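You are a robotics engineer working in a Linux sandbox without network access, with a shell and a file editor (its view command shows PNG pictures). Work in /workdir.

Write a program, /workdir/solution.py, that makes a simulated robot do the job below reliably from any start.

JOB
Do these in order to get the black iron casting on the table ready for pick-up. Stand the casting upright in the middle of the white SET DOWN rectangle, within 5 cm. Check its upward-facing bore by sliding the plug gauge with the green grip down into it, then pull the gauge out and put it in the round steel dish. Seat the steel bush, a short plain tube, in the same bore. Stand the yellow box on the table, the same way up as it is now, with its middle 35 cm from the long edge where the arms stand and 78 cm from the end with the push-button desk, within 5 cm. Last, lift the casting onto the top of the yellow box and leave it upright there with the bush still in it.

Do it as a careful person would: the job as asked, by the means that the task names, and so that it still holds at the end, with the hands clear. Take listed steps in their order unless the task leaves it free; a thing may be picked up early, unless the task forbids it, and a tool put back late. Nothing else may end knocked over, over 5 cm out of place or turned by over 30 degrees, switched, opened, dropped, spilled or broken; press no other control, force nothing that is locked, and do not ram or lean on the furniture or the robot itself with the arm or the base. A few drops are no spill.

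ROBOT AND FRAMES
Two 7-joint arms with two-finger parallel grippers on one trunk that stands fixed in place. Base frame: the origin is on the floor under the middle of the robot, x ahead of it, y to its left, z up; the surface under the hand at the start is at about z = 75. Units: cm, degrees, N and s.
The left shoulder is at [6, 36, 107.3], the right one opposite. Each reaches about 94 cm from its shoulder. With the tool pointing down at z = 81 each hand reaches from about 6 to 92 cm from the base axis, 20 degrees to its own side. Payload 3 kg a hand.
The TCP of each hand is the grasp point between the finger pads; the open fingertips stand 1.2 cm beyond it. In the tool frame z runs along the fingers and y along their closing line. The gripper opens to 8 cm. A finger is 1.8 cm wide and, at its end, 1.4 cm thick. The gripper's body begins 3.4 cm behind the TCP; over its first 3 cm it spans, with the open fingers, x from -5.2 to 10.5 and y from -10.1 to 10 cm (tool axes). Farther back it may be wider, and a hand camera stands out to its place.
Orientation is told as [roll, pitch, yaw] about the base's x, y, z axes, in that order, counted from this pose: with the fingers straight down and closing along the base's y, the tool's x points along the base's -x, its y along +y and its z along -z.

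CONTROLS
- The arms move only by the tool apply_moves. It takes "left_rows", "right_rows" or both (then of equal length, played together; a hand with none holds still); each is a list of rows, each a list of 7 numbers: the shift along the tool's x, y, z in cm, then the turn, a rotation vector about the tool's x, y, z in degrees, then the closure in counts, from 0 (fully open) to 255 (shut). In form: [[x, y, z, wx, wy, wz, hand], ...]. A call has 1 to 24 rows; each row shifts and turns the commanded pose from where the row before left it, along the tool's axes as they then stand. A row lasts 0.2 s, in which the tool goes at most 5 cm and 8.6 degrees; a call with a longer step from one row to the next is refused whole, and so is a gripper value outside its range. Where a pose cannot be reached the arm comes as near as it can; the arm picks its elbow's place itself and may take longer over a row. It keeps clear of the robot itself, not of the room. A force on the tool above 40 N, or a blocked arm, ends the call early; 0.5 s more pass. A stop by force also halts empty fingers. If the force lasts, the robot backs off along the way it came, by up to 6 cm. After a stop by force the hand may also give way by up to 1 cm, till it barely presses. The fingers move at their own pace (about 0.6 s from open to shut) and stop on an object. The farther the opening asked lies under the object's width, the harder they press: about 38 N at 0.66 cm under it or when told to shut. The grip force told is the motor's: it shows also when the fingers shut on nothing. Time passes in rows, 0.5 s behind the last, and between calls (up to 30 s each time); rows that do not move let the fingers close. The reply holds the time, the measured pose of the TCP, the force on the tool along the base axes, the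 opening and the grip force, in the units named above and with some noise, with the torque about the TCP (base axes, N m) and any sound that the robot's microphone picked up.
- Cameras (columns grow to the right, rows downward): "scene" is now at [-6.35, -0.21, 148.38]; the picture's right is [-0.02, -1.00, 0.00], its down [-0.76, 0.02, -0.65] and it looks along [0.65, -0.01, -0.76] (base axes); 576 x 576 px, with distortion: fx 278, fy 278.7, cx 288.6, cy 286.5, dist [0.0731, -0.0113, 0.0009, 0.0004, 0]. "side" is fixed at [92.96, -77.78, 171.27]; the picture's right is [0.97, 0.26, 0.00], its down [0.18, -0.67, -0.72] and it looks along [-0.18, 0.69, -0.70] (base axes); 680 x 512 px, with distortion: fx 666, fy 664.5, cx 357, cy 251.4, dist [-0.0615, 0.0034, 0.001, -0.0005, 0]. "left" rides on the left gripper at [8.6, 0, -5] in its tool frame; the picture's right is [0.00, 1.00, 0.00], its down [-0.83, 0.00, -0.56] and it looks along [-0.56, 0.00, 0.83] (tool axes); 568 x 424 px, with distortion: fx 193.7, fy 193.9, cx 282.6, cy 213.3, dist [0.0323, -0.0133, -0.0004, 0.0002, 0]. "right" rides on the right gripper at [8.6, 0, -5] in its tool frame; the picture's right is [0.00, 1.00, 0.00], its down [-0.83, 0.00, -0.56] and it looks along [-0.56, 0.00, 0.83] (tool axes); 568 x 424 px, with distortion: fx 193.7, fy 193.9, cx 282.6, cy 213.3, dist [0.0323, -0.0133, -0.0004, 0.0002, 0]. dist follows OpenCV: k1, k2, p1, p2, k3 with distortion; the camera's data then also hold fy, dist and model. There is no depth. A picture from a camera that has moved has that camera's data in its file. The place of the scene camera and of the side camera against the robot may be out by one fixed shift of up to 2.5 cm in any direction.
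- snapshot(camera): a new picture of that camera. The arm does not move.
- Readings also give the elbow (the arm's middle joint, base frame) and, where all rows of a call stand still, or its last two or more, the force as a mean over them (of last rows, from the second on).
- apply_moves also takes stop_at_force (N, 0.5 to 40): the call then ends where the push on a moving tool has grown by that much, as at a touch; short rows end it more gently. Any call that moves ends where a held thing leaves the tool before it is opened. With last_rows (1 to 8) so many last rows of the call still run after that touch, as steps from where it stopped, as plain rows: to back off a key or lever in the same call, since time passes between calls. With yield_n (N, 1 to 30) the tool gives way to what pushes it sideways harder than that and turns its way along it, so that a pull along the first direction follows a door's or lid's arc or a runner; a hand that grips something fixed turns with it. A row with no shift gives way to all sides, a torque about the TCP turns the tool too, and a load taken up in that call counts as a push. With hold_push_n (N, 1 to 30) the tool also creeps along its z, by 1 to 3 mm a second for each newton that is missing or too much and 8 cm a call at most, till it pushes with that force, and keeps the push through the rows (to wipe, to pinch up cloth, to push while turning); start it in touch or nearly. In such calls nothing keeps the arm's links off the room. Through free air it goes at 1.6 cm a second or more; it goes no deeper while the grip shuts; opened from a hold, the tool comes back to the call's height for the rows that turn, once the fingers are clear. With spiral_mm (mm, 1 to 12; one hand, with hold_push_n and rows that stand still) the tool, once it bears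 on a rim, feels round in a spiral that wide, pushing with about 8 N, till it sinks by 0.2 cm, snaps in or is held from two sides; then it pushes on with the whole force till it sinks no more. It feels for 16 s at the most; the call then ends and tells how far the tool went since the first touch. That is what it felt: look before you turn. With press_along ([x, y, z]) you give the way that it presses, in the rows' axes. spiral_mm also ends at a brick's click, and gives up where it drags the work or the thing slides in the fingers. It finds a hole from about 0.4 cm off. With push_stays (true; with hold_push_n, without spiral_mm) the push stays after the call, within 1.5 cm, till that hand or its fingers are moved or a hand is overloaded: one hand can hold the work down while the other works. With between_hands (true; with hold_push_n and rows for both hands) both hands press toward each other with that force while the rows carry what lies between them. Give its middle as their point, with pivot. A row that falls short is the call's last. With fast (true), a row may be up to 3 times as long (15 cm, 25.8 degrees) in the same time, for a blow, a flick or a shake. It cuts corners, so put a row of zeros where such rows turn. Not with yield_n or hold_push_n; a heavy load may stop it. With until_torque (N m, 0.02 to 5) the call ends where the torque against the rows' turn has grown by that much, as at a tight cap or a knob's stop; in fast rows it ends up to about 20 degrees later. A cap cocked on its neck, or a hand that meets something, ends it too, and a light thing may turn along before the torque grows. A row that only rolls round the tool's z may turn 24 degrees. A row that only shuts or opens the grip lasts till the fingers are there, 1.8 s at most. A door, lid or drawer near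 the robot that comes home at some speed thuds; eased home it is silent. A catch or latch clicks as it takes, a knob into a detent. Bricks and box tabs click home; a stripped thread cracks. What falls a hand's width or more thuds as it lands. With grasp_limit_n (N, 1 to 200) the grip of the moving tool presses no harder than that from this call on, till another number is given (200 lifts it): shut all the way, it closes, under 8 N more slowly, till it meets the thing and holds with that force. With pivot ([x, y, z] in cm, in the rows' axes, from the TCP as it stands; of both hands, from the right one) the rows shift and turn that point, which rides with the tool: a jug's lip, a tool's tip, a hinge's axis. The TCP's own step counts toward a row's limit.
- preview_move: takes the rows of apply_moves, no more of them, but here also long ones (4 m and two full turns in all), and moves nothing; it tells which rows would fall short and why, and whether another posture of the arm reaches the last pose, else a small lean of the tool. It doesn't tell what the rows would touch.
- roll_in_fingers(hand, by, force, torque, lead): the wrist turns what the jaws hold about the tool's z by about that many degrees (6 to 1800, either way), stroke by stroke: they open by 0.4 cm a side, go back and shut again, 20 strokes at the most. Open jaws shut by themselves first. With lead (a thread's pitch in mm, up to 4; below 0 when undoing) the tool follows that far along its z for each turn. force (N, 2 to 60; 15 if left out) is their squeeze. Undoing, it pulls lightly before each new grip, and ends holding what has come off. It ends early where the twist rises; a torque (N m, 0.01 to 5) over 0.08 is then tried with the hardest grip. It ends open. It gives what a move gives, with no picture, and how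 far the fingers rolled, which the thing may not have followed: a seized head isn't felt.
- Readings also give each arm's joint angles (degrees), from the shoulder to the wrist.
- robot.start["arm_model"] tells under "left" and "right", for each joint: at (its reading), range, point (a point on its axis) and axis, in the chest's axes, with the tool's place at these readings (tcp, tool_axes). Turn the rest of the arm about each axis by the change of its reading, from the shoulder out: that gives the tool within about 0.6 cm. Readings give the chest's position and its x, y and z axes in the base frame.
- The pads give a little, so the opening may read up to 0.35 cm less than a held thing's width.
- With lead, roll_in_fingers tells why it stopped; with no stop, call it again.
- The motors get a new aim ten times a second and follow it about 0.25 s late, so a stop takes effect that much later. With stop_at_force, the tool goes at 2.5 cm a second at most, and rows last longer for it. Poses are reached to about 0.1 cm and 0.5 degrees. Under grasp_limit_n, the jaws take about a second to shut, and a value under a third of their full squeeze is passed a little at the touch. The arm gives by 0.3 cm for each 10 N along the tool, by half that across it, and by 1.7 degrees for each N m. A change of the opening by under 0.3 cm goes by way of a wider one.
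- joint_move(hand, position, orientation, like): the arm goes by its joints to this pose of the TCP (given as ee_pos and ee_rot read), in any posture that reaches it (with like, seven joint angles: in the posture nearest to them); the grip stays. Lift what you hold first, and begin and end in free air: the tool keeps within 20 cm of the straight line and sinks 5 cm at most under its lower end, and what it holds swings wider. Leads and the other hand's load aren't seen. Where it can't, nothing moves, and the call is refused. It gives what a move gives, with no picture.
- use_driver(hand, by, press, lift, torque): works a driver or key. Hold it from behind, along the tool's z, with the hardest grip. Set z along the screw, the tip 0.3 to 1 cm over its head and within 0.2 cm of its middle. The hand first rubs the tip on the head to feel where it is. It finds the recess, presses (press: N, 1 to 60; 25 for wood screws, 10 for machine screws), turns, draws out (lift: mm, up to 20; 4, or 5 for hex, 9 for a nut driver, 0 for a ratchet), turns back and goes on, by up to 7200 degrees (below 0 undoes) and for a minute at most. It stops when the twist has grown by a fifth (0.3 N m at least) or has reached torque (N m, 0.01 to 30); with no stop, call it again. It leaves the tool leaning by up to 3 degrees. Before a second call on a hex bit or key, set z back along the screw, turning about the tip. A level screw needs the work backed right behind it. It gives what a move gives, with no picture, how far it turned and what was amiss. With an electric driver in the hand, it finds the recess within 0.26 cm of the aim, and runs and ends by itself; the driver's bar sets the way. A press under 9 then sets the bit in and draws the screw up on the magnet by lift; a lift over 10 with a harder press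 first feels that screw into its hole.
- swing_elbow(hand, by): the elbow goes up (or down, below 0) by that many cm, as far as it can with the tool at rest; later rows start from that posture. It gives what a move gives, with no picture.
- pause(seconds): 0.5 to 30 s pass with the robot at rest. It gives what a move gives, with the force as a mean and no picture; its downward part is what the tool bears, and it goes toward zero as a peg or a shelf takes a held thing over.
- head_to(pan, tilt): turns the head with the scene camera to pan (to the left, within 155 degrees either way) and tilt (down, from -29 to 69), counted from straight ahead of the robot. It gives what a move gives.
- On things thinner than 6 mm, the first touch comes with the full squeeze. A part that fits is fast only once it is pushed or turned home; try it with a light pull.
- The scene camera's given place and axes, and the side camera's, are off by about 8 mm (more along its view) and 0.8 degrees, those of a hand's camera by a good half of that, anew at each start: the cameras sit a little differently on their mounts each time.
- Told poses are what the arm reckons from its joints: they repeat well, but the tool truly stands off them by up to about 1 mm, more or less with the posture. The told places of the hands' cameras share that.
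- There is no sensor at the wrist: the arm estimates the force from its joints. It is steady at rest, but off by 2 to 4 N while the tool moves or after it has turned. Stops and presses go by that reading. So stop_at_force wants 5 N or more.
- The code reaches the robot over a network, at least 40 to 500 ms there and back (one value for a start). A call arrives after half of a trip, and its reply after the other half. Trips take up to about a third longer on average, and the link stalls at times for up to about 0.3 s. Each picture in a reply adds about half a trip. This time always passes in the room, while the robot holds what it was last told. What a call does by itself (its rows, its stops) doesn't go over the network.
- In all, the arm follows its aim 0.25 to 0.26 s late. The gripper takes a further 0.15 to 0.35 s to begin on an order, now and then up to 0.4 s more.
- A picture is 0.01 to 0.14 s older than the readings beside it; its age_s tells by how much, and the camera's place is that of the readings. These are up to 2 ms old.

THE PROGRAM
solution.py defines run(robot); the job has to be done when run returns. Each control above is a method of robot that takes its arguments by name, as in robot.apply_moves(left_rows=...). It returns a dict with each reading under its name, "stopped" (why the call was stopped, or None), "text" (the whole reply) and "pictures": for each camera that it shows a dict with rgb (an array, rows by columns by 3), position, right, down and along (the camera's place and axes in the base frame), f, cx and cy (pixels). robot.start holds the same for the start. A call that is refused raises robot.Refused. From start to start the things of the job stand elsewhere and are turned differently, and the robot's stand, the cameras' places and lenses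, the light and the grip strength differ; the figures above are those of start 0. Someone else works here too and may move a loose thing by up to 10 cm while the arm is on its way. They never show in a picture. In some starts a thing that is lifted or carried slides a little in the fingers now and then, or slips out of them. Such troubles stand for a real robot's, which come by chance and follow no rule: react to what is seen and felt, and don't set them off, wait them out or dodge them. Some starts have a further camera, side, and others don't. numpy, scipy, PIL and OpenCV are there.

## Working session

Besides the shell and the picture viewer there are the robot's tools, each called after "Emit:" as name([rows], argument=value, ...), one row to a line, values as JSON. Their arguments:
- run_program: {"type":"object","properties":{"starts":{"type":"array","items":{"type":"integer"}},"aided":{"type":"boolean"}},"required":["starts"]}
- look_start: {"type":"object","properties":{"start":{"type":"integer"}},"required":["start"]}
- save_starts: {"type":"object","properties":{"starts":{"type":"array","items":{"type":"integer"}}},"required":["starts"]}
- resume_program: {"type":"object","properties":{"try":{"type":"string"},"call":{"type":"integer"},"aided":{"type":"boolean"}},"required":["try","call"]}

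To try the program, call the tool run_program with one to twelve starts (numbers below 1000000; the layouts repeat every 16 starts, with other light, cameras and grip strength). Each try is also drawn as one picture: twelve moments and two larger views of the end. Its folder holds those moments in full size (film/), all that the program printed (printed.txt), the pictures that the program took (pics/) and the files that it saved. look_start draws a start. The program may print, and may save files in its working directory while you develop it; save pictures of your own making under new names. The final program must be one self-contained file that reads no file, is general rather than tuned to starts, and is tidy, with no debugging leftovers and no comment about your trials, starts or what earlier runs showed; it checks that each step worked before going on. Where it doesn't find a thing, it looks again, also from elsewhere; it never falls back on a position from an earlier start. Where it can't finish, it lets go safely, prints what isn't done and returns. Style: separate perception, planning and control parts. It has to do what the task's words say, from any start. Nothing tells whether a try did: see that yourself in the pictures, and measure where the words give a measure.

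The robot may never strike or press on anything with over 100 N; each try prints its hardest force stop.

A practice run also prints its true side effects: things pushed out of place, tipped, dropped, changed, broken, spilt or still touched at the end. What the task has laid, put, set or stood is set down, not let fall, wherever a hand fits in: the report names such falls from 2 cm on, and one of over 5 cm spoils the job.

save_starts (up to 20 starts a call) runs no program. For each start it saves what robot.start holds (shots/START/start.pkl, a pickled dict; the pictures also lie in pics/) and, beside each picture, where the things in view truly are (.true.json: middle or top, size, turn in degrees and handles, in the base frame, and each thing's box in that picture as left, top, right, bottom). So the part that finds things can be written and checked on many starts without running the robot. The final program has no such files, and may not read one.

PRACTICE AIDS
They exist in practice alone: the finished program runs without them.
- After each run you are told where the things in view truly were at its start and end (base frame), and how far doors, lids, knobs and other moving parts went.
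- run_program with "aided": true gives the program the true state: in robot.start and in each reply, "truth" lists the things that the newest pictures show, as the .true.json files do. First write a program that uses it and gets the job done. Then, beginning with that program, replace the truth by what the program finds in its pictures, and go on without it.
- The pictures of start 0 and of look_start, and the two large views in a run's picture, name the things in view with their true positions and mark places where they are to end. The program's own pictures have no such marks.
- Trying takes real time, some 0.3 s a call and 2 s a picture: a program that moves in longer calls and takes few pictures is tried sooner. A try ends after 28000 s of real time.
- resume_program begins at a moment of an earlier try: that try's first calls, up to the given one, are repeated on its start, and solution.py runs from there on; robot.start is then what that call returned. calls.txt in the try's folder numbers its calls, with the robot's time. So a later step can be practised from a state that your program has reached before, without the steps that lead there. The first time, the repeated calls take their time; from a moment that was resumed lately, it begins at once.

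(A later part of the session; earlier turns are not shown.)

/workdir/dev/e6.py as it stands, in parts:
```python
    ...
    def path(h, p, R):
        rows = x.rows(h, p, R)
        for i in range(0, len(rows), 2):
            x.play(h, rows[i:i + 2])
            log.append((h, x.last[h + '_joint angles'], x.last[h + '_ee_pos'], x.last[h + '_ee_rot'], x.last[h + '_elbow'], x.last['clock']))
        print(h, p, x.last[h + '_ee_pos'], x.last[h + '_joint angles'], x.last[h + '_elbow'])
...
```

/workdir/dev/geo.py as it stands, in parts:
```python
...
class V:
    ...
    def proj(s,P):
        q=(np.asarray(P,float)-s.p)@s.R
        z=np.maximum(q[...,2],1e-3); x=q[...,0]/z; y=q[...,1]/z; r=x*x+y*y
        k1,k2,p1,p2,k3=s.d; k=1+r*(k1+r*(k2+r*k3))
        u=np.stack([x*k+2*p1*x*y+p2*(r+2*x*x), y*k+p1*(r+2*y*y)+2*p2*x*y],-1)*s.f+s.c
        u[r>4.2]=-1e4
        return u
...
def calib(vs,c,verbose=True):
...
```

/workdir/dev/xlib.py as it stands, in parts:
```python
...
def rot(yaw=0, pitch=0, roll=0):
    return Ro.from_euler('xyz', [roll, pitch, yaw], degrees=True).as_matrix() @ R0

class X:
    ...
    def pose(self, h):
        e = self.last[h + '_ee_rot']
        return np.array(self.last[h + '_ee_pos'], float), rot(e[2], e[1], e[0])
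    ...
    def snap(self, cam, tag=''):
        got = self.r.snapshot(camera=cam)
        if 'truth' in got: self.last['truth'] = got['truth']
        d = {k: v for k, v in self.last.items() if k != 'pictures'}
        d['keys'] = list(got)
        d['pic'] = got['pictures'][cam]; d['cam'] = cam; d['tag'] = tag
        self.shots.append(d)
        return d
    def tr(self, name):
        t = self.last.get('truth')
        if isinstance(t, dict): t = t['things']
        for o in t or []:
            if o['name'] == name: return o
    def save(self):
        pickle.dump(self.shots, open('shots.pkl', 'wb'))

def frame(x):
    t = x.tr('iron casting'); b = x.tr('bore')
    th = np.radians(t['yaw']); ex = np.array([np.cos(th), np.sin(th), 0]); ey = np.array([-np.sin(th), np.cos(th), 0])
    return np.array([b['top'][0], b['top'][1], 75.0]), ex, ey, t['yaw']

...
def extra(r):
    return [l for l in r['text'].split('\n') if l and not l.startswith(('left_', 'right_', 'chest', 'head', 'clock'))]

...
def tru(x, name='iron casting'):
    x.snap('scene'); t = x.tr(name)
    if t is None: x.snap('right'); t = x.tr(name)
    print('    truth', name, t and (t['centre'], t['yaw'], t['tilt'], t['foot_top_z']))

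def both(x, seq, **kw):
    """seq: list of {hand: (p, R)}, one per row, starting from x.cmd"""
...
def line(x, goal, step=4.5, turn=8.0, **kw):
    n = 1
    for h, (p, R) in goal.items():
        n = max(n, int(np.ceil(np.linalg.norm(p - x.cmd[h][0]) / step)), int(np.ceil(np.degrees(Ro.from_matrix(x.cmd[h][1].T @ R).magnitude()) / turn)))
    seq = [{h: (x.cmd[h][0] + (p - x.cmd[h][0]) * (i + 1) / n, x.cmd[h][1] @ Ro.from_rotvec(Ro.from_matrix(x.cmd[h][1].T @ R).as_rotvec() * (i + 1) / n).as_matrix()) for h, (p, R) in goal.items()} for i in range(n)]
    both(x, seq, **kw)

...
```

View /workdir/v/a.png

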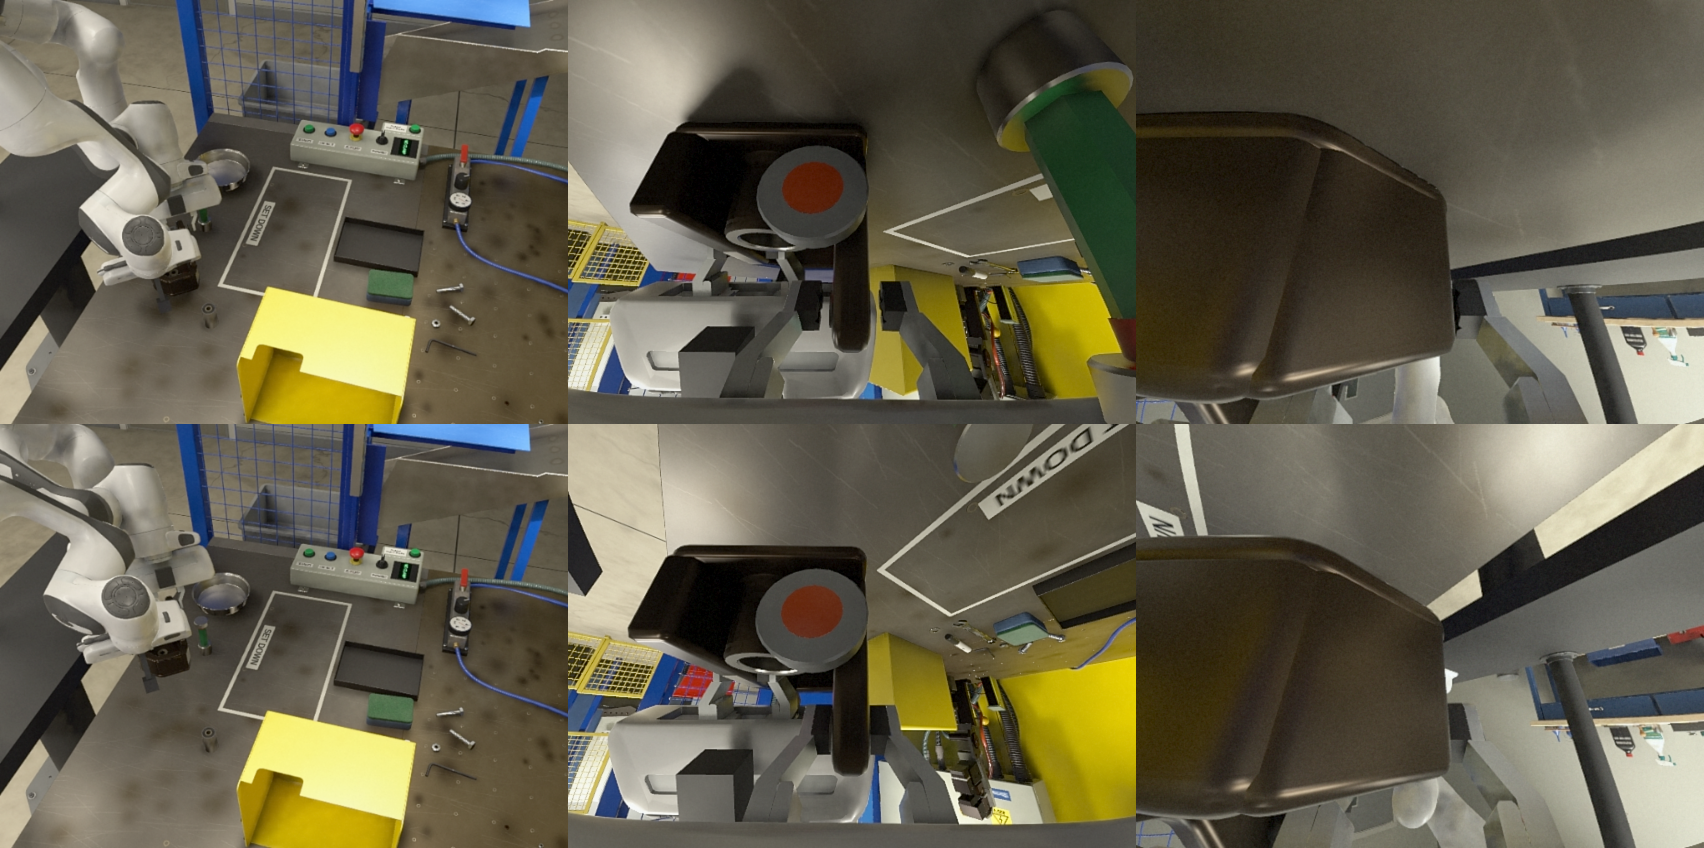

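```bash
cd /workdir; cat > dev/e8.py <<'E'

def s1(x, h, tag):
    r = x.last
    print(tag, 't%.0f' % r['clock'], np.round(r[h + '_ee_pos'], 2).tolist(), r[h + '_ee_rot'], 'F', np.round(r[h + '_wrist_force']).tolist(), r[h + '_gripper_width'], r[h + '_finger_force'], [e for e in extra(r) if 'joints allow' not in e])

def run(robot):
    x = X(robot); x.cmd = {h: x.pose(h) for h in ('left', 'right')}
    x.grip = {'left': 160, 'right': 160}
    A = np.array
    line(x, {h: (p + [0, 0, 15], R) for h, (p, R) in x.cmd.items()})
    x.grip = {'left': 80, 'right': 80}
    line(x, {'left': (A([46.2, 7, 100.]), rot(-60)), 'right': (A([50, -30, 112.]), rot(45))})
    x.snap('scene')
    o, ex, ey, yaw = frame(x)
    h = 'left'
    line(x, {h: (A([46.2, 7, 84.6]), rot(-60))}, step=3); s1(x, h, 'at gauge')
    x.grip[h] = 255; both(x, [{}] * 5); s1(x, h, 'shut'); x.snap(h, 'held')
    line(x, {h: (A([46.2, 7, 100.]), rot(-60))}); both(x, [{}] * 4); s1(x, h, 'up'); tru(x, 'plug gauge')
    R = rot(0)
    line(x, {h: (o + [0.15, 0.1, 25], R)})
    line(x, {h: (o + [0.15, 0.1, 4.92 + 9.6 + 0.6], R)}, step=3); s1(x, h, 'above'); x.snap(h, 'above'); tru(x, 'plug gauge')
    line(x, {h: (o + [0.15, 0.1, 4.92 + 9.6 - 2.5], R)}, step=0.4, stop_at_force=6); s1(x, h, 'down'); tru(x, 'plug gauge')
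    x.last = robot.apply_moves(left_rows=[[0] * 6 + [255]] * 12, hold_push_n=8, spiral_mm=4); s1(x, h, 'spiral'); tru(x, 'plug gauge'); x.snap(h, 'in')
    x.cmd[h] = x.pose(h)
    line(x, {h: (x.cmd[h][0] + [0, 0, 5], R)}, step=1); s1(x, h, 'out'); tru(x, 'plug gauge')
    line(x, {h: (o + [0, 0, 25], R)})
    # lay down in the dish: pivot about the foot
    d = A([43.7, 25, 75.]); u = A([1., 0, 0]); R = rot(0)
    foot = d + 3.9 * u
    line(x, {h: (foot + [0, 0, 25], R)})
    line(x, {h: (foot + [0, 0, 11], R)}, step=3)
    line(x, {h: (foot + [0, 0, 8], R)}, step=0.3, stop_at_force=5); s1(x, h, 'floor'); tru(x, 'plug gauge')
    x.cmd[h] = x.pose(h)
    both(x, [{}] * 4, grasp_limit_n=3); s1(x, h, 'light')
    p0 = x.cmd[h][0]; piv = A([p0[0], p0[1], p0[2] - 9.6]) - 1.5 * u
    for a0 in (0, 30, 60):
        seq = []
        for a in np.radians(np.arange(a0 + 3, a0 + 31, 3)):
            seq.append({h: (piv + u * (1.5 * np.cos(a) - 9.6 * np.sin(a)) + A([0, 0, 1.5 * np.sin(a) + 9.6 * np.cos(a)]), R)})
        both(x, seq); s1(x, h, 'arc'); tru(x, 'plug gauge'); x.snap(h, 'arc')
    x.grip[h] = 110; both(x, [{}] * 4, grasp_limit_n=200); s1(x, h, 'open'); tru(x, 'plug gauge')
    line(x, {h: (x.cmd[h][0] + [0, 0, 25], R)}); tru(x, 'plug gauge'); x.snap(h, 'dish')
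    # bush
    h = 'right'; R = rot(90)
    line(x, {h: (A([57.4, -18.4, 100.]), R)})
    line(x, {h: (A([57.4, -18.4, 80.2]), R)}, step=3)
    x.grip[h] = 255; both(x, [{}] * 5); s1(x, h, 'shut'); x.snap(h, 'held')
    line(x, {h: (A([57.4, -18.4, 98.]), R)}); s1(x, h, 'up'); tru(x, 'steel bush')
    R = rot(20)
    line(x, {h: (o + [0, 0, 23], R)})
    line(x, {h: (o + [0, 0, 11], R)}, step=3); x.snap(h, 'above'); tru(x, 'steel bush')
    line(x, {h: (o + [0, 0, 5.5], R)}, step=0.4, stop_at_force=6); s1(x, h, 'down'); tru(x, 'steel bush')
    x.cmd[h] = x.pose(h)
    x.grip[h] = 135; both(x, [{}] * 4); s1(x, h, 'open'); tru(x, 'steel bush')
    line(x, {h: (o + [0, 0, 15], R)}, step=2); x.snap(h, 'seated')
    line(x, {h: (o + [0, 0, 35], R)})
    # box
    R = rot(0, -10); x.grip[h] = 0
    line(x, {h: (A([82, -28.5, 110.]), R)})
    line(x, {h: (A([82, -28.5, 99.]), R)}, step=3)
    line(x, {h: (A([82, -28.5, 96.]), R)}, step=0.3, stop_at_force=6); s1(x, h, 'touch'); tru(x, 'yellow box')
    for d in ([-9.5, 0, 0], [-9.4, 0, 0], [0, 4.7, 0]):
        n = 12
        x.last = robot.apply_moves(right_rows=[[*map(float, R.T @ A(d) / n), 0, 0, 0, 0]] * n, hold_push_n=14, press_along=[*map(float, R.T @ A([0, 0, -1.]))]); s1(x, h, 'drag'); tru(x, 'yellow box')
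    x.cmd[h] = x.pose(h)
    line(x, {h: (x.cmd[h][0] + [0, 0, 15], R)}); tru(x, 'yellow box')
    x.save()
E
cat dev/xlib.py dev/e8.py > solution.py; tail -3 runs/010_start0/calls.txt | cut -c1-200
```

```text
42 49.0 s snapshot
43 51.0 s apply_moves
44 51.4 s snapshot
```

Emit:
resume_program(try="010_start0", call=43, aided=true)

```text
start 0: the program ran to its end; ended at 146 s after 69 calls; force stops 2, the hardest at 40 N; side effects: none; picture: runs/011_start0/film.png
truly, at the start (base frame, cm): iron casting middle [43.8, -7.3, 79.9], turned -53.0 degrees; fixture table set-down area top [66.0, 12.0, 75.0], turned -180.0 degrees; plug gauge middle [46.2, 7.0, 80.2], turned 77.0 degrees; bore top [41.4, -4.7, 76.2], turned -53.0 degrees; steel parts dish middle [43.7, 25.0, 77.1], turned 170.0 degrees; steel bush middle [57.4, -18.4, 77.6], turned 65.0 degrees; yellow box middle [83.9, -29.7, 85.8], turned 89.0 degrees; fixture table top [88.0, -2.0, 75.0], turned -180.0 degrees
truly, at the end (base frame, cm): iron casting middle [65.0, 11.1, 79.9], turned -90.0 degrees; fixture table set-down area top [66.0, 12.0, 75.0], turned -180.0 degrees; plug gauge middle [39.9, 23.6, 79.2], turned 63.0 degrees; bore top [64.6, 14.6, 76.2], turned -90.0 degrees; steel parts dish middle [43.8, 24.6, 77.1], turned 164.0 degrees; steel bush middle [65.4, 14.6, 81.7], turned -7.0 degrees; yellow box middle [66.6, -29.8, 85.8], turned 85.0 degrees; fixture table top [88.0, -2.0, 75.0], turned -180.0 degrees; outer green start button middle [62.5, 43.7, 81.8], slid to -0.0 (shut 0.0, open 0.4); washer middle [80.0, -14.3, 75.1], turned -180.0 degrees; blue reset button middle [68.5, 43.7, 81.8], slid to -0.0 (shut 0.0, open 0.4)
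truly, parts that move: red emergency stop slides from 0 (shut) to 8 (open) mm: 0 at the start, 0 to 0 on the way, 0 at the end; blue reset button slides from 0 (shut) to 4 (open) mm: -0 at the start, -0 to -0 on the way, -0 at the end; outer green start button slides from 0 (shut) to 4 (open) mm: -0 at the start, -0 to -0 on the way, -0 at the end; power switch turns from 0 (shut) to 90 (open) degrees: 90 at the start, 90 to 90 on the way, 90 at the end; marking punch slides from 0 (shut) to 52 (open) mm: 0 at the start, 0 to 0 on the way, 0 at the end
uge ([39.9, 23.6, 79.2], 63.0, 75, [75.9, 82.6])
    truth plug gauge ([39.9, 23.6, 79.2], 63.0, 75, [75.9, 82.6])
shut t110 [57.34, -18.37, 80.21] [-0.1, 0.2, 89.9] F [2.0, 0.0, -0.0] 2.75 38.0 ['stops so far: 1, the hardest at 40 N']
up t112 [57.35, -18.37, 98.02] [0.0, 0.2, 89.9] F [1.0, 1.0, -1.0] 2.75 38.2 ['stops so far: 1, the hardest at 40 N']
    truth steel bush ([57.4, -18.4, 95.4], 65.0, 1, [92.8, 98.1])
    truth steel bush ([64.3, 14.7, 83.4], -5.0, 1, [80.8, 86.0])
STOPPED stopped in row 4 (right hand): the force on the tool changed by as much as was asked; the commanded pose now lies on the row's line, as far along as the tool got
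down t120 [64.57, 14.62, 85.21] [-0.2, 0.0, 20.1] F [0.0, -1.0, 0.0] 2.75 38.0 ['stops so far: 1, the hardest at 40 N', "stopped in row 4 (right hand): the force on the tool changed by as much as was asked; the commanded pose now lies on the row's line, as far along as the tool got"]
    truth steel bush ([64.3, 14.6, 82.6], -5.0, 1, [80.0, 85.2])
open t122 [64.57, 14.61, 85.21] [0.2, -0.1, 20.1] F [-0.0, -0.0, 0.0] 3.78 0.0 ['stops so far: 1, the hardest at 40 N']
    truth steel bush ([65.4, 14.6, 81.7], -7.0, 26, [78.6, 84.8])
STOPPED stopped in row 3 (right hand): the force on the tool changed by as much as was asked; the commanded pose now lies on the row's line, as far along as the tool got
touch t133 [81.93, -28.38, 98.08] [0.0, -10.4, 0.2] F [-0.0, -0.0, 3.0] 8.0 0.1 ['stops so far: 1, the hardest at 40 N', "stopped in row 3 (right hand): the force on the tool changed by as much as was asked; the commanded pose now lies on the row's line, as far along as the tool got"]
    truth yellow box ([83.9, -29.7, 85.8], 89.0, 0, [75.0, 96.6])
drag t137 [72.63, -28.45, 98.06] [0.0, -10.6, 0.2] F [7.0, -0.0, 14.0] 7.97 0.1 ['stops so far: 1, the hardest at 40 N']
    truth yellow box ([75.6, -29.8, 85.8], 87.0, 0, [75.0, 96.6])
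drag t141 [63.34, -28.39, 98.04] [0.0, -10.6, 0.2] F [7.0, 1.0, 15.0] 7.97 0.0 ['stops so far: 1, the hardest at 40 N']
    truth yellow box ([66.7, -29.9, 85.8], 85.0, 0, [75.0, 96.6])
drag t143 [63.14, -27.89, 98.05] [0.0, -10.2, 0.1] F [1.0, 0.0, 2.0] 8.0 0.2 ['stops so far: 2, the hardest at 40 N', 'stopped in row 4 (right hand): the force on the tool passed its limit at 40 N (the readings are from after the stop); the commanded pose is now the measured one']
    truth yellow box ([66.6, -29.8, 85.8], 85.0, 0, [75.0, 96.6])
    truth yellow box ([66.6, -29.8, 85.8], 85.0, 0, [75.0, 96.6])
```

```bash
cd /workdir; head -c 5000 runs/011_start0/printed.txt | cut -c1-420; python - <<'E'
import pickle,cv2,numpy as np
S=pickle.load(open('runs/011_start0/shots.pkl','rb'))
g=lambda im:(255*(im/255.)**0.75).astype(np.uint8)
L=[s for s in S if s['tag']]
print([s['tag'] for s in L])
ims=[cv2.resize(g(s['pic']['rgb']),(568,424)) for s in L[1:10]]
cv2.imwrite('v/a.png',np.vstack([np.hstack(ims[k:k+3]) for k in (0,3,6)])[...,::-1])
E
```

```text
at gauge t58 [46.26, 6.97, 84.54] [-0.1, -0.2, -59.8] F [1.0, -2.0, -1.0] 5.5 0.0 []
shut t60 [46.24, 6.95, 84.57] [-0.1, -0.3, -59.8] F [1.0, -2.0, -1.0] 3.14 38.2 []
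up t64 [46.18, 7.02, 99.96] [-0.1, -0.3, -59.8] F [-0.0, -1.0, -5.0] 3.14 38.5 []
    truth plug gauge ([46.1, 7.1, 95.6], 77.0, 0, [90.4, 100.8])
above t68 [64.77, 14.69, 90.11] [0.0, 0.1, 0.1] F [-0.0, -2.0, -4.0] 3.14 37.7 []
    truth plug gauge ([64.7, 14.7, 85.7], 137.0, 0, [80.5, 90.9])
STOPPED stopped in row 4 (left hand): the force on the tool changed by as much as was asked; the commanded pose now lies on the row's line, as far along as the tool got
down t70 [64.78, 14.71, 89.49] [-0.1, 0.1, 0.1] F [1.0, -0.0, -3.0] 3.14 38.5 ["stopped in row 4 (left hand): the force on the tool changed by as much as was asked; the commanded pose now lies on the row's line, as far along as the tool got"]
    truth plug gauge ([64.6, 14.7, 85.1], 137.0, 1, [79.9, 90.3])
spiral t77 [64.7, 14.6, 85.75] [0.0, -0.5, 0.2] F [0.0, -1.0, -1.0] 3.14 38.3 ['the left tool went since the first touch: [-0.06, -0.05, -2.6]', 'stopped in row 12 (left hand): it sank and bears again, or is held from two sides; the commanded pose is now the measured one']
    truth plug gauge ([64.6, 14.6, 81.4], 137.0, 0, [76.2, 86.6])
out t80 [64.64, 14.57, 90.7] [0.1, 0.0, 0.2] F [-0.0, -1.0, -4.0] 3.14 37.6 []
    truth plug gauge ([64.5, 14.6, 86.3], 137.0, 1, [81.1, 91.6])
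STOPPED stopped in row 2 (left hand): the force on the tool changed by as much as was asked; the commanded pose now lies on the row's line, as far along as the tool got
floor t87 [47.56, 25.02, 85.99] [0.1, 0.0, 0.3] F [1.0, 0.0, -2.0] 3.14 38.2 ["stopped in row 2 (left hand): the force on the tool changed by as much as was asked; the commanded pose now lies on the row's line, as far along as the tool got"]
    truth plug gauge ([47.4, 25.0, 81.6], 137.0, 1, [76.4, 86.9])
light t89 [47.57, 25.01, 86.02] [0.1, 0.0, 0.3] F [0.0, 0.0, -2.0] 3.14 4.4 []
arc t92 [42.68, 25.01, 85.63] [0.1, -0.1, -0.2] F [2.0, 1.0, -0.0] 3.14 4.3 []
    truth plug gauge ([43.4, 25.0, 81.8], 138.0, 9, [76.3, 87.2])
STOPPED stopped in row 5 (left hand): the held thing left the tool; the commanded pose is now the measured one
arc t94 [40.88, 25.06, 84.67] [0.1, 0.0, -0.2] F [-1.0, -1.0, -1.0] 2.94 0.0 ['stopped in row 5 (left hand): the held thing left the tool; the commanded pose is now the measured one']
    truth plug gauge ([41.8, 25.2, 81.8], 136.0, 22, [76.1, 87.4])
STOPPED stopped in row 6 (left hand): the force on the tool passed its limit at 40 N (the readings are from after the stop); the commanded pose is now the measured one
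arc t97 [36.89, 24.86, 81.22] [-0.3, 0.8, -0.4] F [-2.0, 0.0, 4.0] 0.0 29.7 ['stops so far: 1, the hardest at 40 N', 'stopped in row 6 (left hand): the force on the tool passed its limit at 40 N (the readings are from after the stop); the commanded pose is now the measured one']
    truth plug gauge ([38.7, 24.7, 79.1], 92.0, 88, [76.8, 81.4])
open t101 [36.91, 24.87, 81.22] [-0.3, 0.7, -0.4] F [1.0, -0.0, -0.0] 4.54 0.0 ['stops so far: 1, the hardest at 40 N']
    truth plug gauge ([39.9, 23.6, 79.2], 63.0, 75, [75.9, 82.6])
    truth plug gauge ([39.9, 23.6, 79.2], 63.0, 75, [75.9, 82.6])
shut t110 [57.34, -18.37, 80.21] [-0.1, 0.2, 89.9] F [2.0, 0.0, -0.0] 2.75 38.0 ['stops so far: 1, the hardest at 40 N']
up t112 [57.35, -18.37, 98.02] [0.0, 0.2, 89.9] F [1.0, 1.0, -1.0] 2.75 38.2 ['stops so far: 1, the hardest at 40 N']
    truth steel bush ([57.4, -18.4, 95.4], 65.0, 1, [92.8, 98.1])
    truth steel bush ([64.3, 14.7, 83.4], -5.0, 1, [80.8, 86.0])
STOPPED stopped in row 4 (right hand): the force on the tool changed by as much as was asked; the commanded pose now lies on the row's line, as far along as the tool got
down t120 [64.57, 14.62, 85.21] [-0.2, 0.0, 20.1] F [0.0, -1.0, 0.0] 2.75 38.0 ['stops so far: 1, the hardest at 40 N', "stopped in row 4 (right hand): the force on the tool changed by as much as was asked; the commanded pose now lies on the row's line, as far along as the tool got"]
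    truth steel bush ([64.3, 14.6, 82.6], -5.0, 1, [80.0, 85.2])
open t122 [64.57, 14.61, 85.21] [0.2, -0.1, 20.1] F [-0.0, -0.0, 0.0] 3.78 0.0 ['stops so far: 1, the hardest at 40 N']
    truth steel bush ([65.4, 14.6, 81.7], -7.0, 26, [78.6, 84.8])
STOPPED stopped in row 3 (right hand): the force on the tool changed by as much as was asked; the commanded pose now lies on the row's line, as far along as the tool got
touch t133 [81.93, -28.38, 98.08] [0.0, -10.4, 0.2] F [-0.0, -0.0, 3.0] 8.0 0.1 ['stops so far: 1, the hardest at 40 N', "stopped in row 3 (right hand): the force on the tool changed by as much as was asked; the commanded pose now lies on the row's line, as far along as the tool got"]
    truth yellow box ([83.9, -29.7, 85.8], 89.0, 0, [75.0, 96.6])
drag t137 [72.63, -28.45, 98.06] [0.0, -10.6, 0.2] F [7.0, -0.0, 14.0] 7.97 0.1 ['stops so far: 1, the hardest at 40 N']
    truth yellow box ([75.
['held', 'above', 'in', 'arc', 'arc', 'arc', 'dish', 'held', 'above', 'seated']
```

View /workdir/v/a.png

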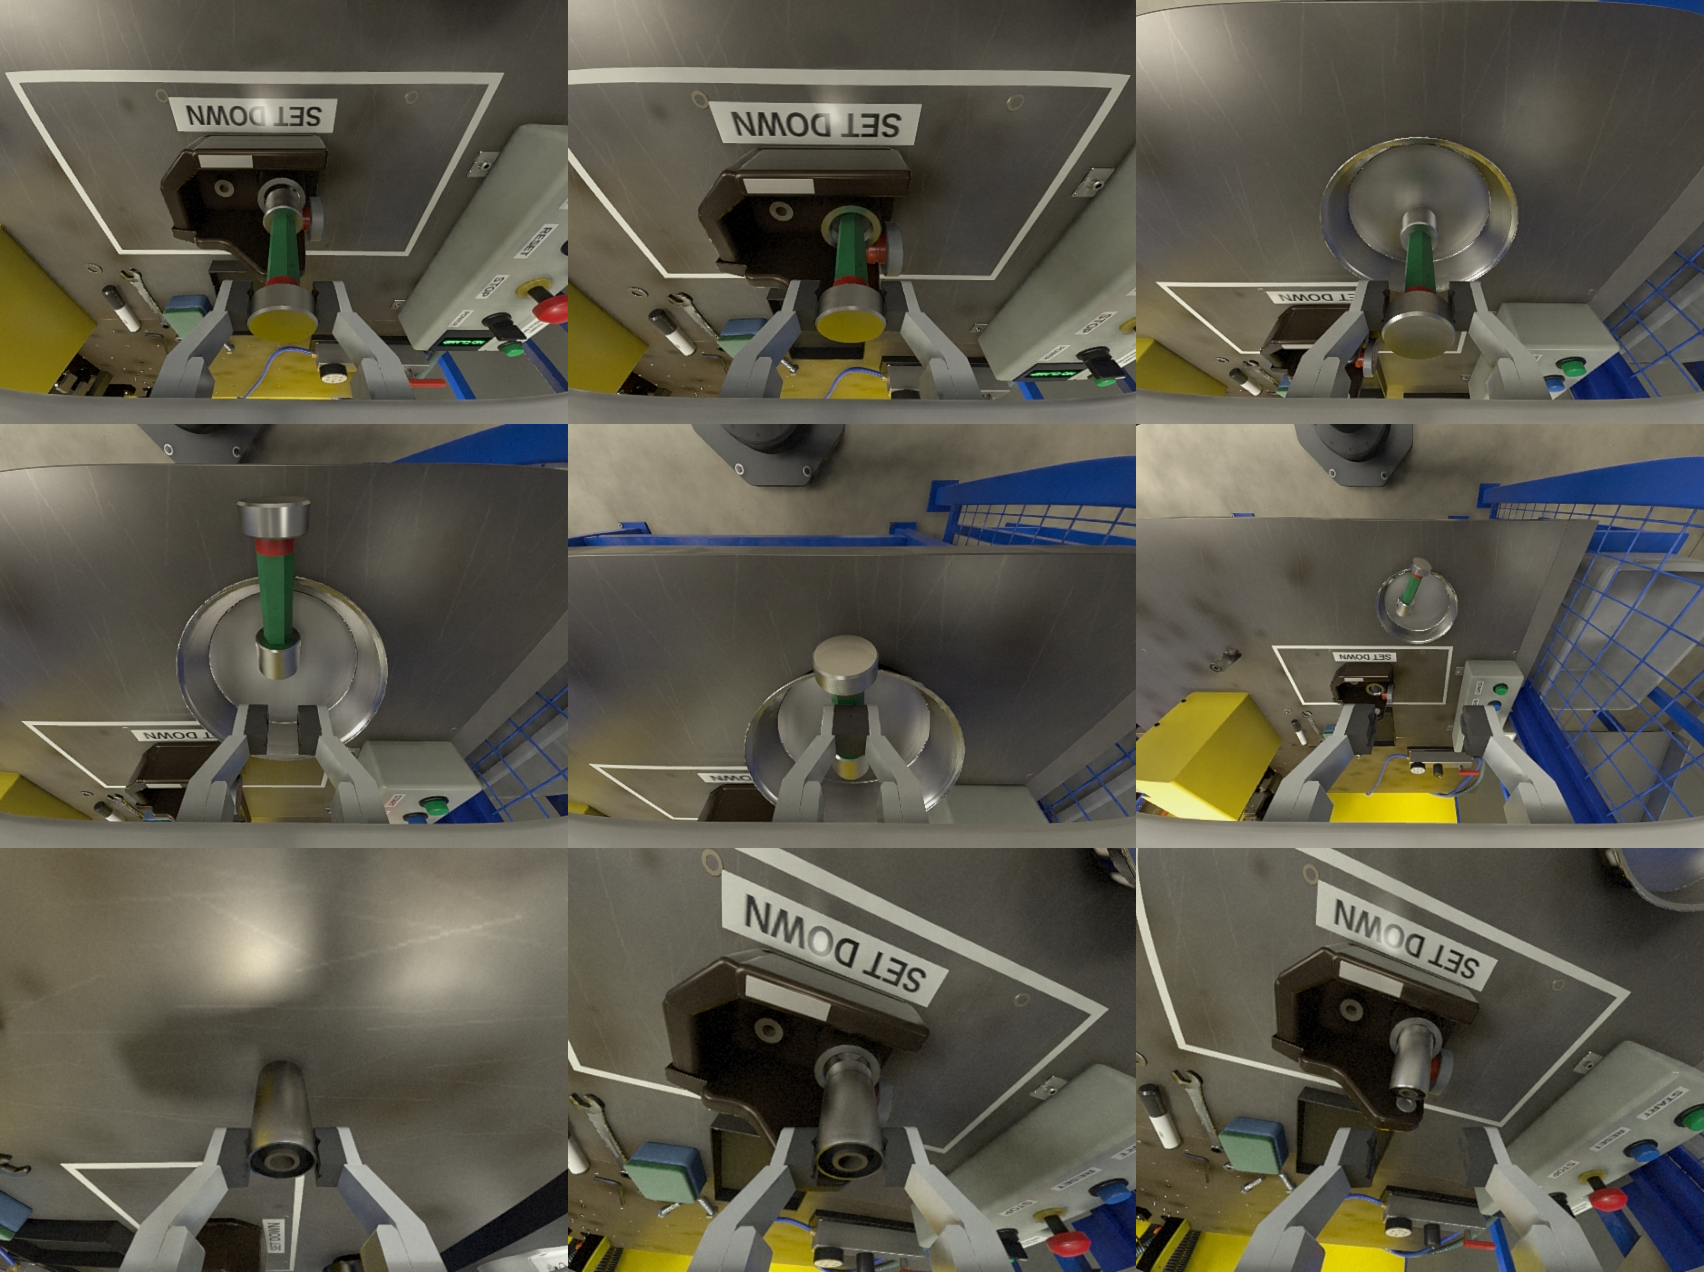

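```bash
cd /workdir; cat > dev/e9.py <<'E'

def s1(x, h, tag):
    r = x.last
    print(tag, 't%.0f' % r['clock'], np.round(r[h + '_ee_pos'], 1).tolist(), 'F', np.round(r[h + '_wrist_force']).tolist(), r[h + '_torque'], r['stopped'] or '')

def run(robot):
    x = X(robot); x.cmd = {h: x.pose(h) for h in ('left', 'right')}; A = np.array
    x.snap('scene'); h = 'right'
    b = x.tr('yellow box'); rect = x.tr('fixture table set-down area')['top']
    goal = A([rect[0] - 1, rect[1] - 37, 0]); c = A([b['centre'][0], b['centre'][1], 0])
    th = np.radians(b['yaw']); ex = A([np.cos(th), np.sin(th), 0]); ey = A([-np.sin(th), np.cos(th), 0])
    d = goal - c
    off = -3.0 * np.sign(d @ ex) * ex * min(1, abs(d @ ex) / 5) + 1.5 * ex
    yaw = (b['yaw'] + 45) % 180 - 45
    R = Ro.from_euler('y', -12, degrees=True).as_matrix() @ rot(yaw) if abs(yaw) < 45 else rot(yaw)
    p = c + off
    line(x, {'left': (A([45, 25, 118.]), rot(0)), h: (p + [0, 0, 115], R)})
    line(x, {h: (p + [0, 0, 99], R)}, step=3)
    line(x, {h: (p + [0, 0, 96], R)}, step=0.3, stop_at_force=6); s1(x, h, 'touch'); tru(x, 'yellow box')
    for k in range(3):
        n = 12
        x.last = robot.apply_moves(right_rows=[[0] * 7] * 5 + [[*map(float, R.T @ A(d) / n / 3), 0, 0, 0, 0]] * n, hold_push_n=12, press_along=[*map(float, R.T @ A([0, 0, -1.]))]); s1(x, h, 'drag'); tru(x, 'yellow box')
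    x.cmd[h] = x.pose(h)
    line(x, {h: (x.cmd[h][0] + [0, 0, 15], R)}); tru(x, 'yellow box'); print('goal', goal)
E
cat dev/xlib.py dev/e9.py > solution.py
```

```text
(no output)
```

Emit:
run_program(starts=[5,8,2], aided=true)

```text
start 5: the program ran to its end; ended at 27 s after 13 calls; force stops 0; side effects: washer was pushed out of place; picture: runs/012_start5/film.png
truly, at the start (base frame, cm): iron casting middle [46.3, 7.2, 79.9], turned -100.0 degrees; fixture table set-down area top [61.0, 22.0, 75.0], turned 180.0 degrees; plug gauge middle [34.0, 2.5, 80.2], turned -103.0 degrees; bore top [46.5, 10.7, 76.2], turned -100.0 degrees; steel parts dish middle [32.4, 25.5, 77.1], turned -91.0 degrees; steel bush middle [78.3, 3.0, 77.6], turned 69.0 degrees; yellow box middle [81.4, -34.9, 85.8], turned 180.0 degrees; fixture table top [83.0, 8.0, 75.0], turned 180.0 degrees
truly, at the end (base frame, cm): iron casting middle [46.3, 7.2, 79.9], turned -100.0 degrees; fixture table set-down area top [61.0, 22.0, 75.0], turned 180.0 degrees; plug gauge middle [34.0, 2.5, 80.2], turned -103.0 degrees; bore top [46.5, 10.7, 76.2], turned -100.0 degrees; steel parts dish middle [32.4, 25.5, 77.1], turned -91.0 degrees; steel bush middle [78.3, 3.0, 77.6], turned 69.0 degrees; yellow box middle [61.8, -16.8, 85.8], turned -176.0 degrees; fixture table top [83.0, 8.0, 75.0], turned 180.0 degrees; washer middle [74.1, -7.5, 75.1], turned 142.0 degrees; marker pen middle [85.5, -10.5, 75.9], turned 176.0 degrees; spanner middle [83.5, -5.3, 75.4], turned -177.0 degrees
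truly, parts that move: marking punch slides from 0 (shut) to 52 (open) mm: 0 at the start, 0 to 0 on the way, 0 at the end
STOPPED stopped in row 6 (right hand): the force on the tool changed by as much as was asked; the commanded pose now lies on the row's line, as far along as the tool got
touch t8 [82.9, -34.8, 98.0] F [-0.0, 0.0, 2.0] [-0.04, -0.04, -0.02] stopped in row 6 (right hand): the force on the tool changed by as much as was asked; the commanded pose now lies on the row's line, as far along as the tool got
    truth yellow box ([81.4, -34.9, 85.8], 180.0, 0, [75.0, 96.6])
drag t13 [76.0, -28.5, 98.0] F [4.0, -4.0, 12.0] [0.26, 0.07, -0.01] 
    truth yellow box ([74.9, -28.9, 85.8], -179.0, 0, [75.0, 96.6])
drag t18 [68.9, -21.8, 98.0] F [4.0, -5.0, 13.0] [0.0, -0.01, 0.0] 
    truth yellow box ([68.6, -23.1, 85.8], -177.0, 0, [75.0, 96.6])
drag t23 [61.8, -15.2, 98.0] F [2.0, -5.0, 12.0] [0.18, 0.03, -0.03] 
    truth yellow box ([61.8, -16.8, 85.8], -176.0, 0, [75.0, 96.6])
    truth yellow box ([61.8, -16.8, 85.8], -176.0, 0, [75.0, 96.6])
goal [ 60. -15.   0.]

start 8: the program ran to its end; ended at 22 s after 13 calls; force stops 3, the hardest at 40 N; side effects: none; picture: runs/012_start8/film.png
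truly, at the start (base frame, cm): iron casting middle [48.2, -22.1, 79.9], turned -63.0 degrees; fixture table set-down area top [66.0, 17.0, 75.0], turned -180.0 degrees; plug gauge middle [53.0, 12.1, 80.2], turned 135.0 degrees; bore top [46.3, -19.1, 76.2], turned -63.0 degrees; steel parts dish middle [48.0, 30.8, 77.1], turned 91.0 degrees; steel bush middle [70.6, -8.5, 77.6], turned 40.0 degrees; yellow box middle [84.4, -37.0, 85.8], turned 91.0 degrees; fixture table top [88.0, 3.0, 75.0], turned -180.0 degrees
truly, at the end (base frame, cm): iron casting middle [48.2, -22.1, 79.9], turned -63.0 degrees; fixture table set-down area top [66.0, 17.0, 75.0], turned -180.0 degrees; plug gauge middle [53.0, 12.1, 80.2], turned 135.0 degrees; bore top [46.3, -19.1, 76.2], turned -63.0 degrees; steel parts dish middle [48.0, 30.8, 77.1], turned 91.0 degrees; steel bush middle [70.6, -8.5, 77.6], turned 40.0 degrees; yellow box middle [83.2, -35.8, 85.8], turned 86.0 degrees; fixture table top [88.0, 3.0, 75.0], turned -180.0 degrees; washer middle [80.0, -11.4, 75.1], turned -180.0 degrees
truly, parts that move: marking punch slides from 0 (shut) to 52 (open) mm: 0 at the start, 0 to 0 on the way, 0 at the end
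STOPPED stopped in row 9 (right hand): the force on the tool changed by as much as was asked; the commanded pose now lies on the row's line, as far along as the tool got
touch t9 [80.5, -38.0, 97.8] F [2.0, -1.0, 1.0] [0.0, 0.29, -0.02] stopped in row 9 (right hand): the force on the tool changed by as much as was asked; the commanded pose now lies on the row's line, as far along as the tool got
    truth yellow box ([84.4, -37.0, 85.8], 91.0, 0, [75.0, 96.6])
drag t12 [78.4, -35.2, 97.8] F [-1.0, -2.0, 2.0] [0.27, -0.03, 0.04] stopped in row 12 (right hand): the force on the tool passed its limit at 40 N (the readings are from after the stop); the commanded pose is now the measured one
    truth yellow box ([83.5, -36.0, 85.8], 87.0, 0, [75.0, 96.6])
drag t16 [77.0, -33.4, 97.8] F [0.0, -0.0, 2.0] [-0.01, 0.03, -0.07] stopped in row 11 (right hand): the force on the tool passed its limit at 40 N (the readings are from after the stop); the commanded pose is now the measured one
    truth yellow box ([83.3, -35.8, 85.8], 86.0, 0, [75.0, 96.6])
drag t19 [76.4, -32.8, 97.8] F [1.0, -1.0, 0.0] [0.13, 0.12, 0.0] stopped in row 8 (right hand): the force on the tool passed its limit at 40 N (the readings are from after the stop); the commanded pose is now the measured one
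    truth yellow box ([83.2, -35.8, 85.8], 86.0, 0, [75.0, 96.6])
    truth yellow box ([83.2, -35.8, 85.8], 86.0, 0, [75.0, 96.6])
goal [ 65. -20.   0.]

start 2: the program ran to its end; ended at 23 s after 13 calls; force stops 0; side effects: none; picture: runs/012_start2/film.png
truly, at the start (base frame, cm): iron casting middle [51.6, -10.9, 79.9], turned 166.0 degrees; fixture table set-down area top [66.0, 12.0, 75.0], turned 180.0 degrees; plug gauge middle [49.6, 17.7, 80.2], turned -98.0 degrees; bore top [55.1, -11.4, 76.2], turned 166.0 degrees; steel parts dish middle [45.5, 31.0, 77.1], turned -124.0 degrees; steel bush middle [68.2, -1.4, 77.6], turned -152.0 degrees; yellow box middle [83.0, -36.9, 85.8], turned 2.0 degrees; fixture table top [88.0, -2.0, 75.0], turned 180.0 degrees
truly, at the end (base frame, cm): iron casting middle [51.6, -10.9, 79.9], turned 166.0 degrees; fixture table set-down area top [66.0, 12.0, 75.0], turned 180.0 degrees; plug gauge middle [49.6, 17.7, 80.2], turned -98.0 degrees; bore top [55.1, -11.4, 76.2], turned 166.0 degrees; steel parts dish middle [45.5, 31.0, 77.1], turned -124.0 degrees; steel bush middle [68.2, -1.4, 77.6], turned -152.0 degrees; yellow box middle [71.1, -28.6, 85.8], turned 7.0 degrees; fixture table top [88.0, -2.0, 75.0], turned 180.0 degrees; washer middle [80.0, -12.9, 75.1], turned 180.0 degrees; outer green start button middle [62.5, 43.7, 81.8], slid to -0.0 (shut 0.0, open 0.4); marker pen middle [90.5, -12.4, 75.9], turned 176.0 degrees
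truly, parts that move: marking punch slides from 0 (shut) to 52 (open) mm: 0 at the start, 0 to 0 on the way, 0 at the end; outer green start button slides from 0 (shut) to 4 (open) mm: -0 at the start, -0 to -0 on the way, -0 at the end
STOPPED stopped in row 7 (right hand): the force on the tool changed by as much as was asked; the commanded pose now lies on the row's line, as far along as the tool got
touch t7 [85.4, -36.1, 98.0] F [0.0, -0.0, 1.0] [-0.07, 0.14, 0.05] stopped in row 7 (right hand): the force on the tool changed by as much as was asked; the commanded pose now lies on the row's line, as far along as the tool got
    truth yellow box ([83.0, -36.9, 85.8], 2.0, 0, [75.0, 96.6])
drag t12 [79.6, -32.2, 98.0] F [5.0, -4.0, 12.0] [0.29, 0.04, -0.27] 
    truth yellow box ([80.2, -35.0, 85.8], 4.0, 0, [75.0, 96.6])
drag t16 [73.6, -28.2, 98.0] F [5.0, -3.0, 12.0] [0.31, 0.05, -0.17] 
    truth yellow box ([75.2, -31.6, 85.8], 6.0, 0, [75.0, 96.6])
drag t21 [67.6, -24.2, 98.0] F [2.0, -6.0, 12.0] [0.41, -0.11, -0.14] 
    truth yellow box ([71.1, -28.6, 85.8], 7.0, 0, [75.0, 96.6])
    truth yellow box ([71.1, -28.6, 85.8], 7.0, 0, [75.0, 96.6])
goal [ 65. -25.   0.]
```

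View /workdir/runs/012_start8/film.png

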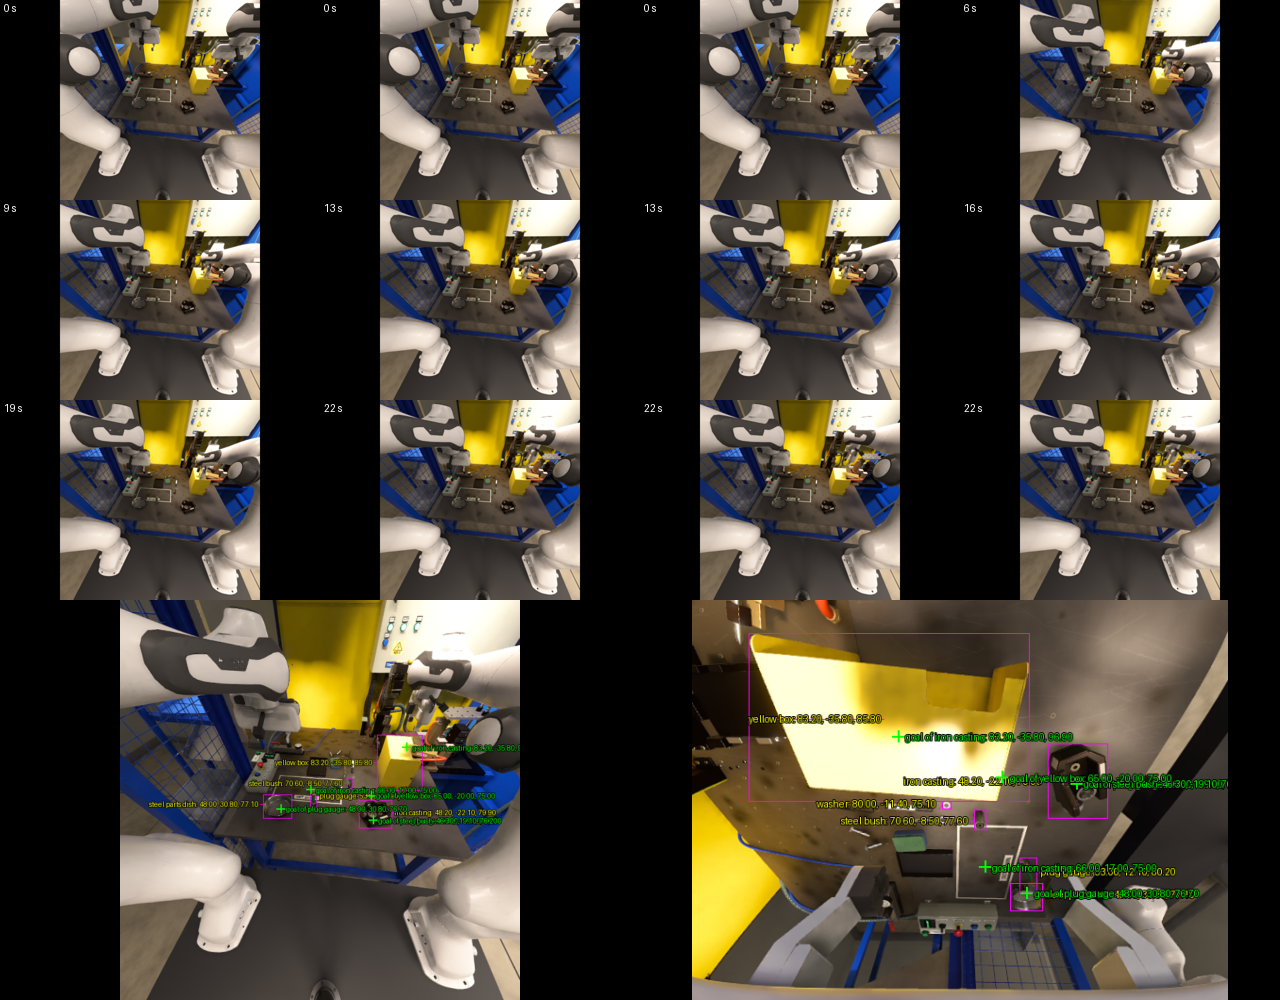

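```bash
cd /workdir; cat > dev/e10.py <<'E'

def run(robot):
    x = X(robot); x.cmd = {h: x.pose(h) for h in ('left', 'right')}; A = np.array
    line(x, {'left': (A([38, 32, 118.]), rot(0)), 'right': (A([50, -20, 115.]), rot(0))})
    for p, yaw, pitch in [([55, 5, 110], 0, 0), ([52, 5, 110], 90, 0), ([58, 0, 112], 150, 10), ([55, -5, 112], -30, 0),
                          ([62, -10, 116], -20, -15), ([64, -16, 116], -20, -15), ([64, -22, 116], -10, -15), ([64, -28, 116], -10, -15), ([64, -34, 116], 0, -15), ([62, -40, 116], 0, -15), ([62, -40, 106], 0, -15), ([58, -46, 106], 0, -15),
                          ([45, -30, 115], -80, -10), ([52, -30, 115], -80, -10), ([59, -30, 115], -80, -10), ([45, -35, 105], -80, -10)]:
        line(x, {'right': (A(p, float), rot(yaw, pitch))}); x.snap('right', str((p, yaw, pitch)))
    x.save()
E
cat dev/xlib.py dev/e10.py > solution.py
```

```text
(no output)
```

Emit:
run_program(starts=[15], aided=true)

```text
start 15: the program ran to its end; ended at 40 s after 33 calls; force stops 0; side effects: none; picture: runs/013_start15/film.png
truly, at the start (base frame, cm): iron casting middle [36.1, 0.6, 79.9], turned 82.0 degrees; fixture table set-down area top [61.0, 22.0, 75.0], turned 180.0 degrees; plug gauge middle [38.6, 19.6, 80.2], turned 150.0 degrees; bore top [36.0, -2.9, 76.2], turned 82.0 degrees; steel parts dish middle [37.0, 34.2, 77.1], turned 121.0 degrees; steel bush middle [53.8, -10.3, 77.6], turned -44.0 degrees; yellow box middle [82.9, -31.1, 85.8], turned 179.0 degrees; fixture table top [83.0, 8.0, 75.0], turned 180.0 degrees
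truly, at the end (base frame, cm): iron casting middle [36.1, 0.6, 79.9], turned 82.0 degrees; fixture table set-down area top [61.0, 22.0, 75.0], turned 180.0 degrees; plug gauge middle [38.6, 19.6, 80.2], turned 150.0 degrees; bore top [36.0, -2.9, 76.2], turned 82.0 degrees; steel parts dish middle [37.0, 34.2, 77.1], turned 121.0 degrees; steel bush middle [53.8, -10.3, 77.6], turned -44.0 degrees; yellow box middle [82.9, -31.1, 85.8], turned 179.0 degrees; fixture table top [83.0, 8.0, 75.0], turned 180.0 degrees
```

```bash
cd /workdir; python - <<'E'
import pickle,cv2,numpy as np,sys
sys.path.insert(0,'dev'); from geo import *
S=pickle.load(open('runs/013_start15/shots.pkl','rb'))
vs=[V(s['pic']) for s in S]
x=calib(vs[:6],(61,22))
for v in vs: v.set(x[5:])
# plane sweep on heights, reference-free, for the region behind the box
def cloud(ref,others,ds):
    u=np.stack(np.meshgrid(np.arange(568),np.arange(280)),-1).astype(float); d=ref.ray(u); best=[]
    a=ref.rgb[:280].astype(np.float32); a=np.log(a+15); a-=cv2.blur(a,(9,9))
    for D in ds:
        P=ref.p+d*D; C=[]
        for o in others:
            w=o.proj(P).astype(np.float32); b=np.log(cv2.remap(o.rgb,w[...,0],w[...,1],1).astype(np.float32)+15); b-=cv2.blur(b,(9,9))
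            c=cv2.blur((a*b).sum(2),(5,5))/np.sqrt((cv2.blur((a*a).sum(2),(5,5))+.01)*(cv2.blur((b*b).sum(2),(5,5))+.01)); C.append(c)
        best.append(np.sort(C,0)[1:].mean(0))
    best=np.array(best); i=best.argmax(0); ok=best.max(0)>0.8
    return (ref.p+d*ds[i][...,None])[ok], ref.rgb[:280][ok]
ds=1/np.linspace(1/25,1/130,110)
P=[];C=[]
for r,o in [(6,[4,5,7,8]),(8,[6,7,9,10]),(10,[8,9,11]),(13,[12,14,15])]:
    p,c=cloud(vs[r],[vs[k] for k in o],ds); P.append(p);C.append(c)
P=np.vstack(P);C=np.vstack(C); np.save('dev/cloud.npy',P)
im=np.full((900,800,3),255,np.uint8)
m=(P[:,2]>77)&(P[:,0]>10)&(P[:,0]<140)&(P[:,1]>-100)&(P[:,1]<30)
Q=P[m]; o=np.argsort(Q[:,2]); Q=Q[o]
col=cv2.applyColorMap(np.clip((Q[:,2]-75)*5,0,255).astype(np.uint8)[:,None],cv2.COLORMAP_JET)[:,0]
for q,c in zip(Q,col): cv2.circle(im,(int((30-q[1])*6),int((140-q[0])*6)),1,c.tolist(),-1)
for k in range(-100,31,10): cv2.line(im,((30-k)*6,0),((30-k)*6,900),(200,200,200),1); cv2.putText(im,str(k),((30-k)*6,12),0,.4,(0,0,0))
for k in range(10,141,10): cv2.line(im,(0,(140-k)*6),(800,(140-k)*6),(200,200,200),1); cv2.putText(im,str(k),(0,(140-k)*6),0,.4,(0,0,0))
side=np.vstack([gam(vs[8].rgb,.75),gam(vs[13].rgb,.75),np.zeros((52,568,3),np.uint8)])[...,::-1]
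cv2.imwrite('v/a.png',np.hstack([im,side]))
E
```

```text
[60.87 21.97  0.04 10.39 20.6   0.22 -0.21 -0.12  0.04 -0.54  0.12] 0.05068467190644803 575 [0.05, 0.05, 0.04, 0.08, 0.06, 0.05]
```

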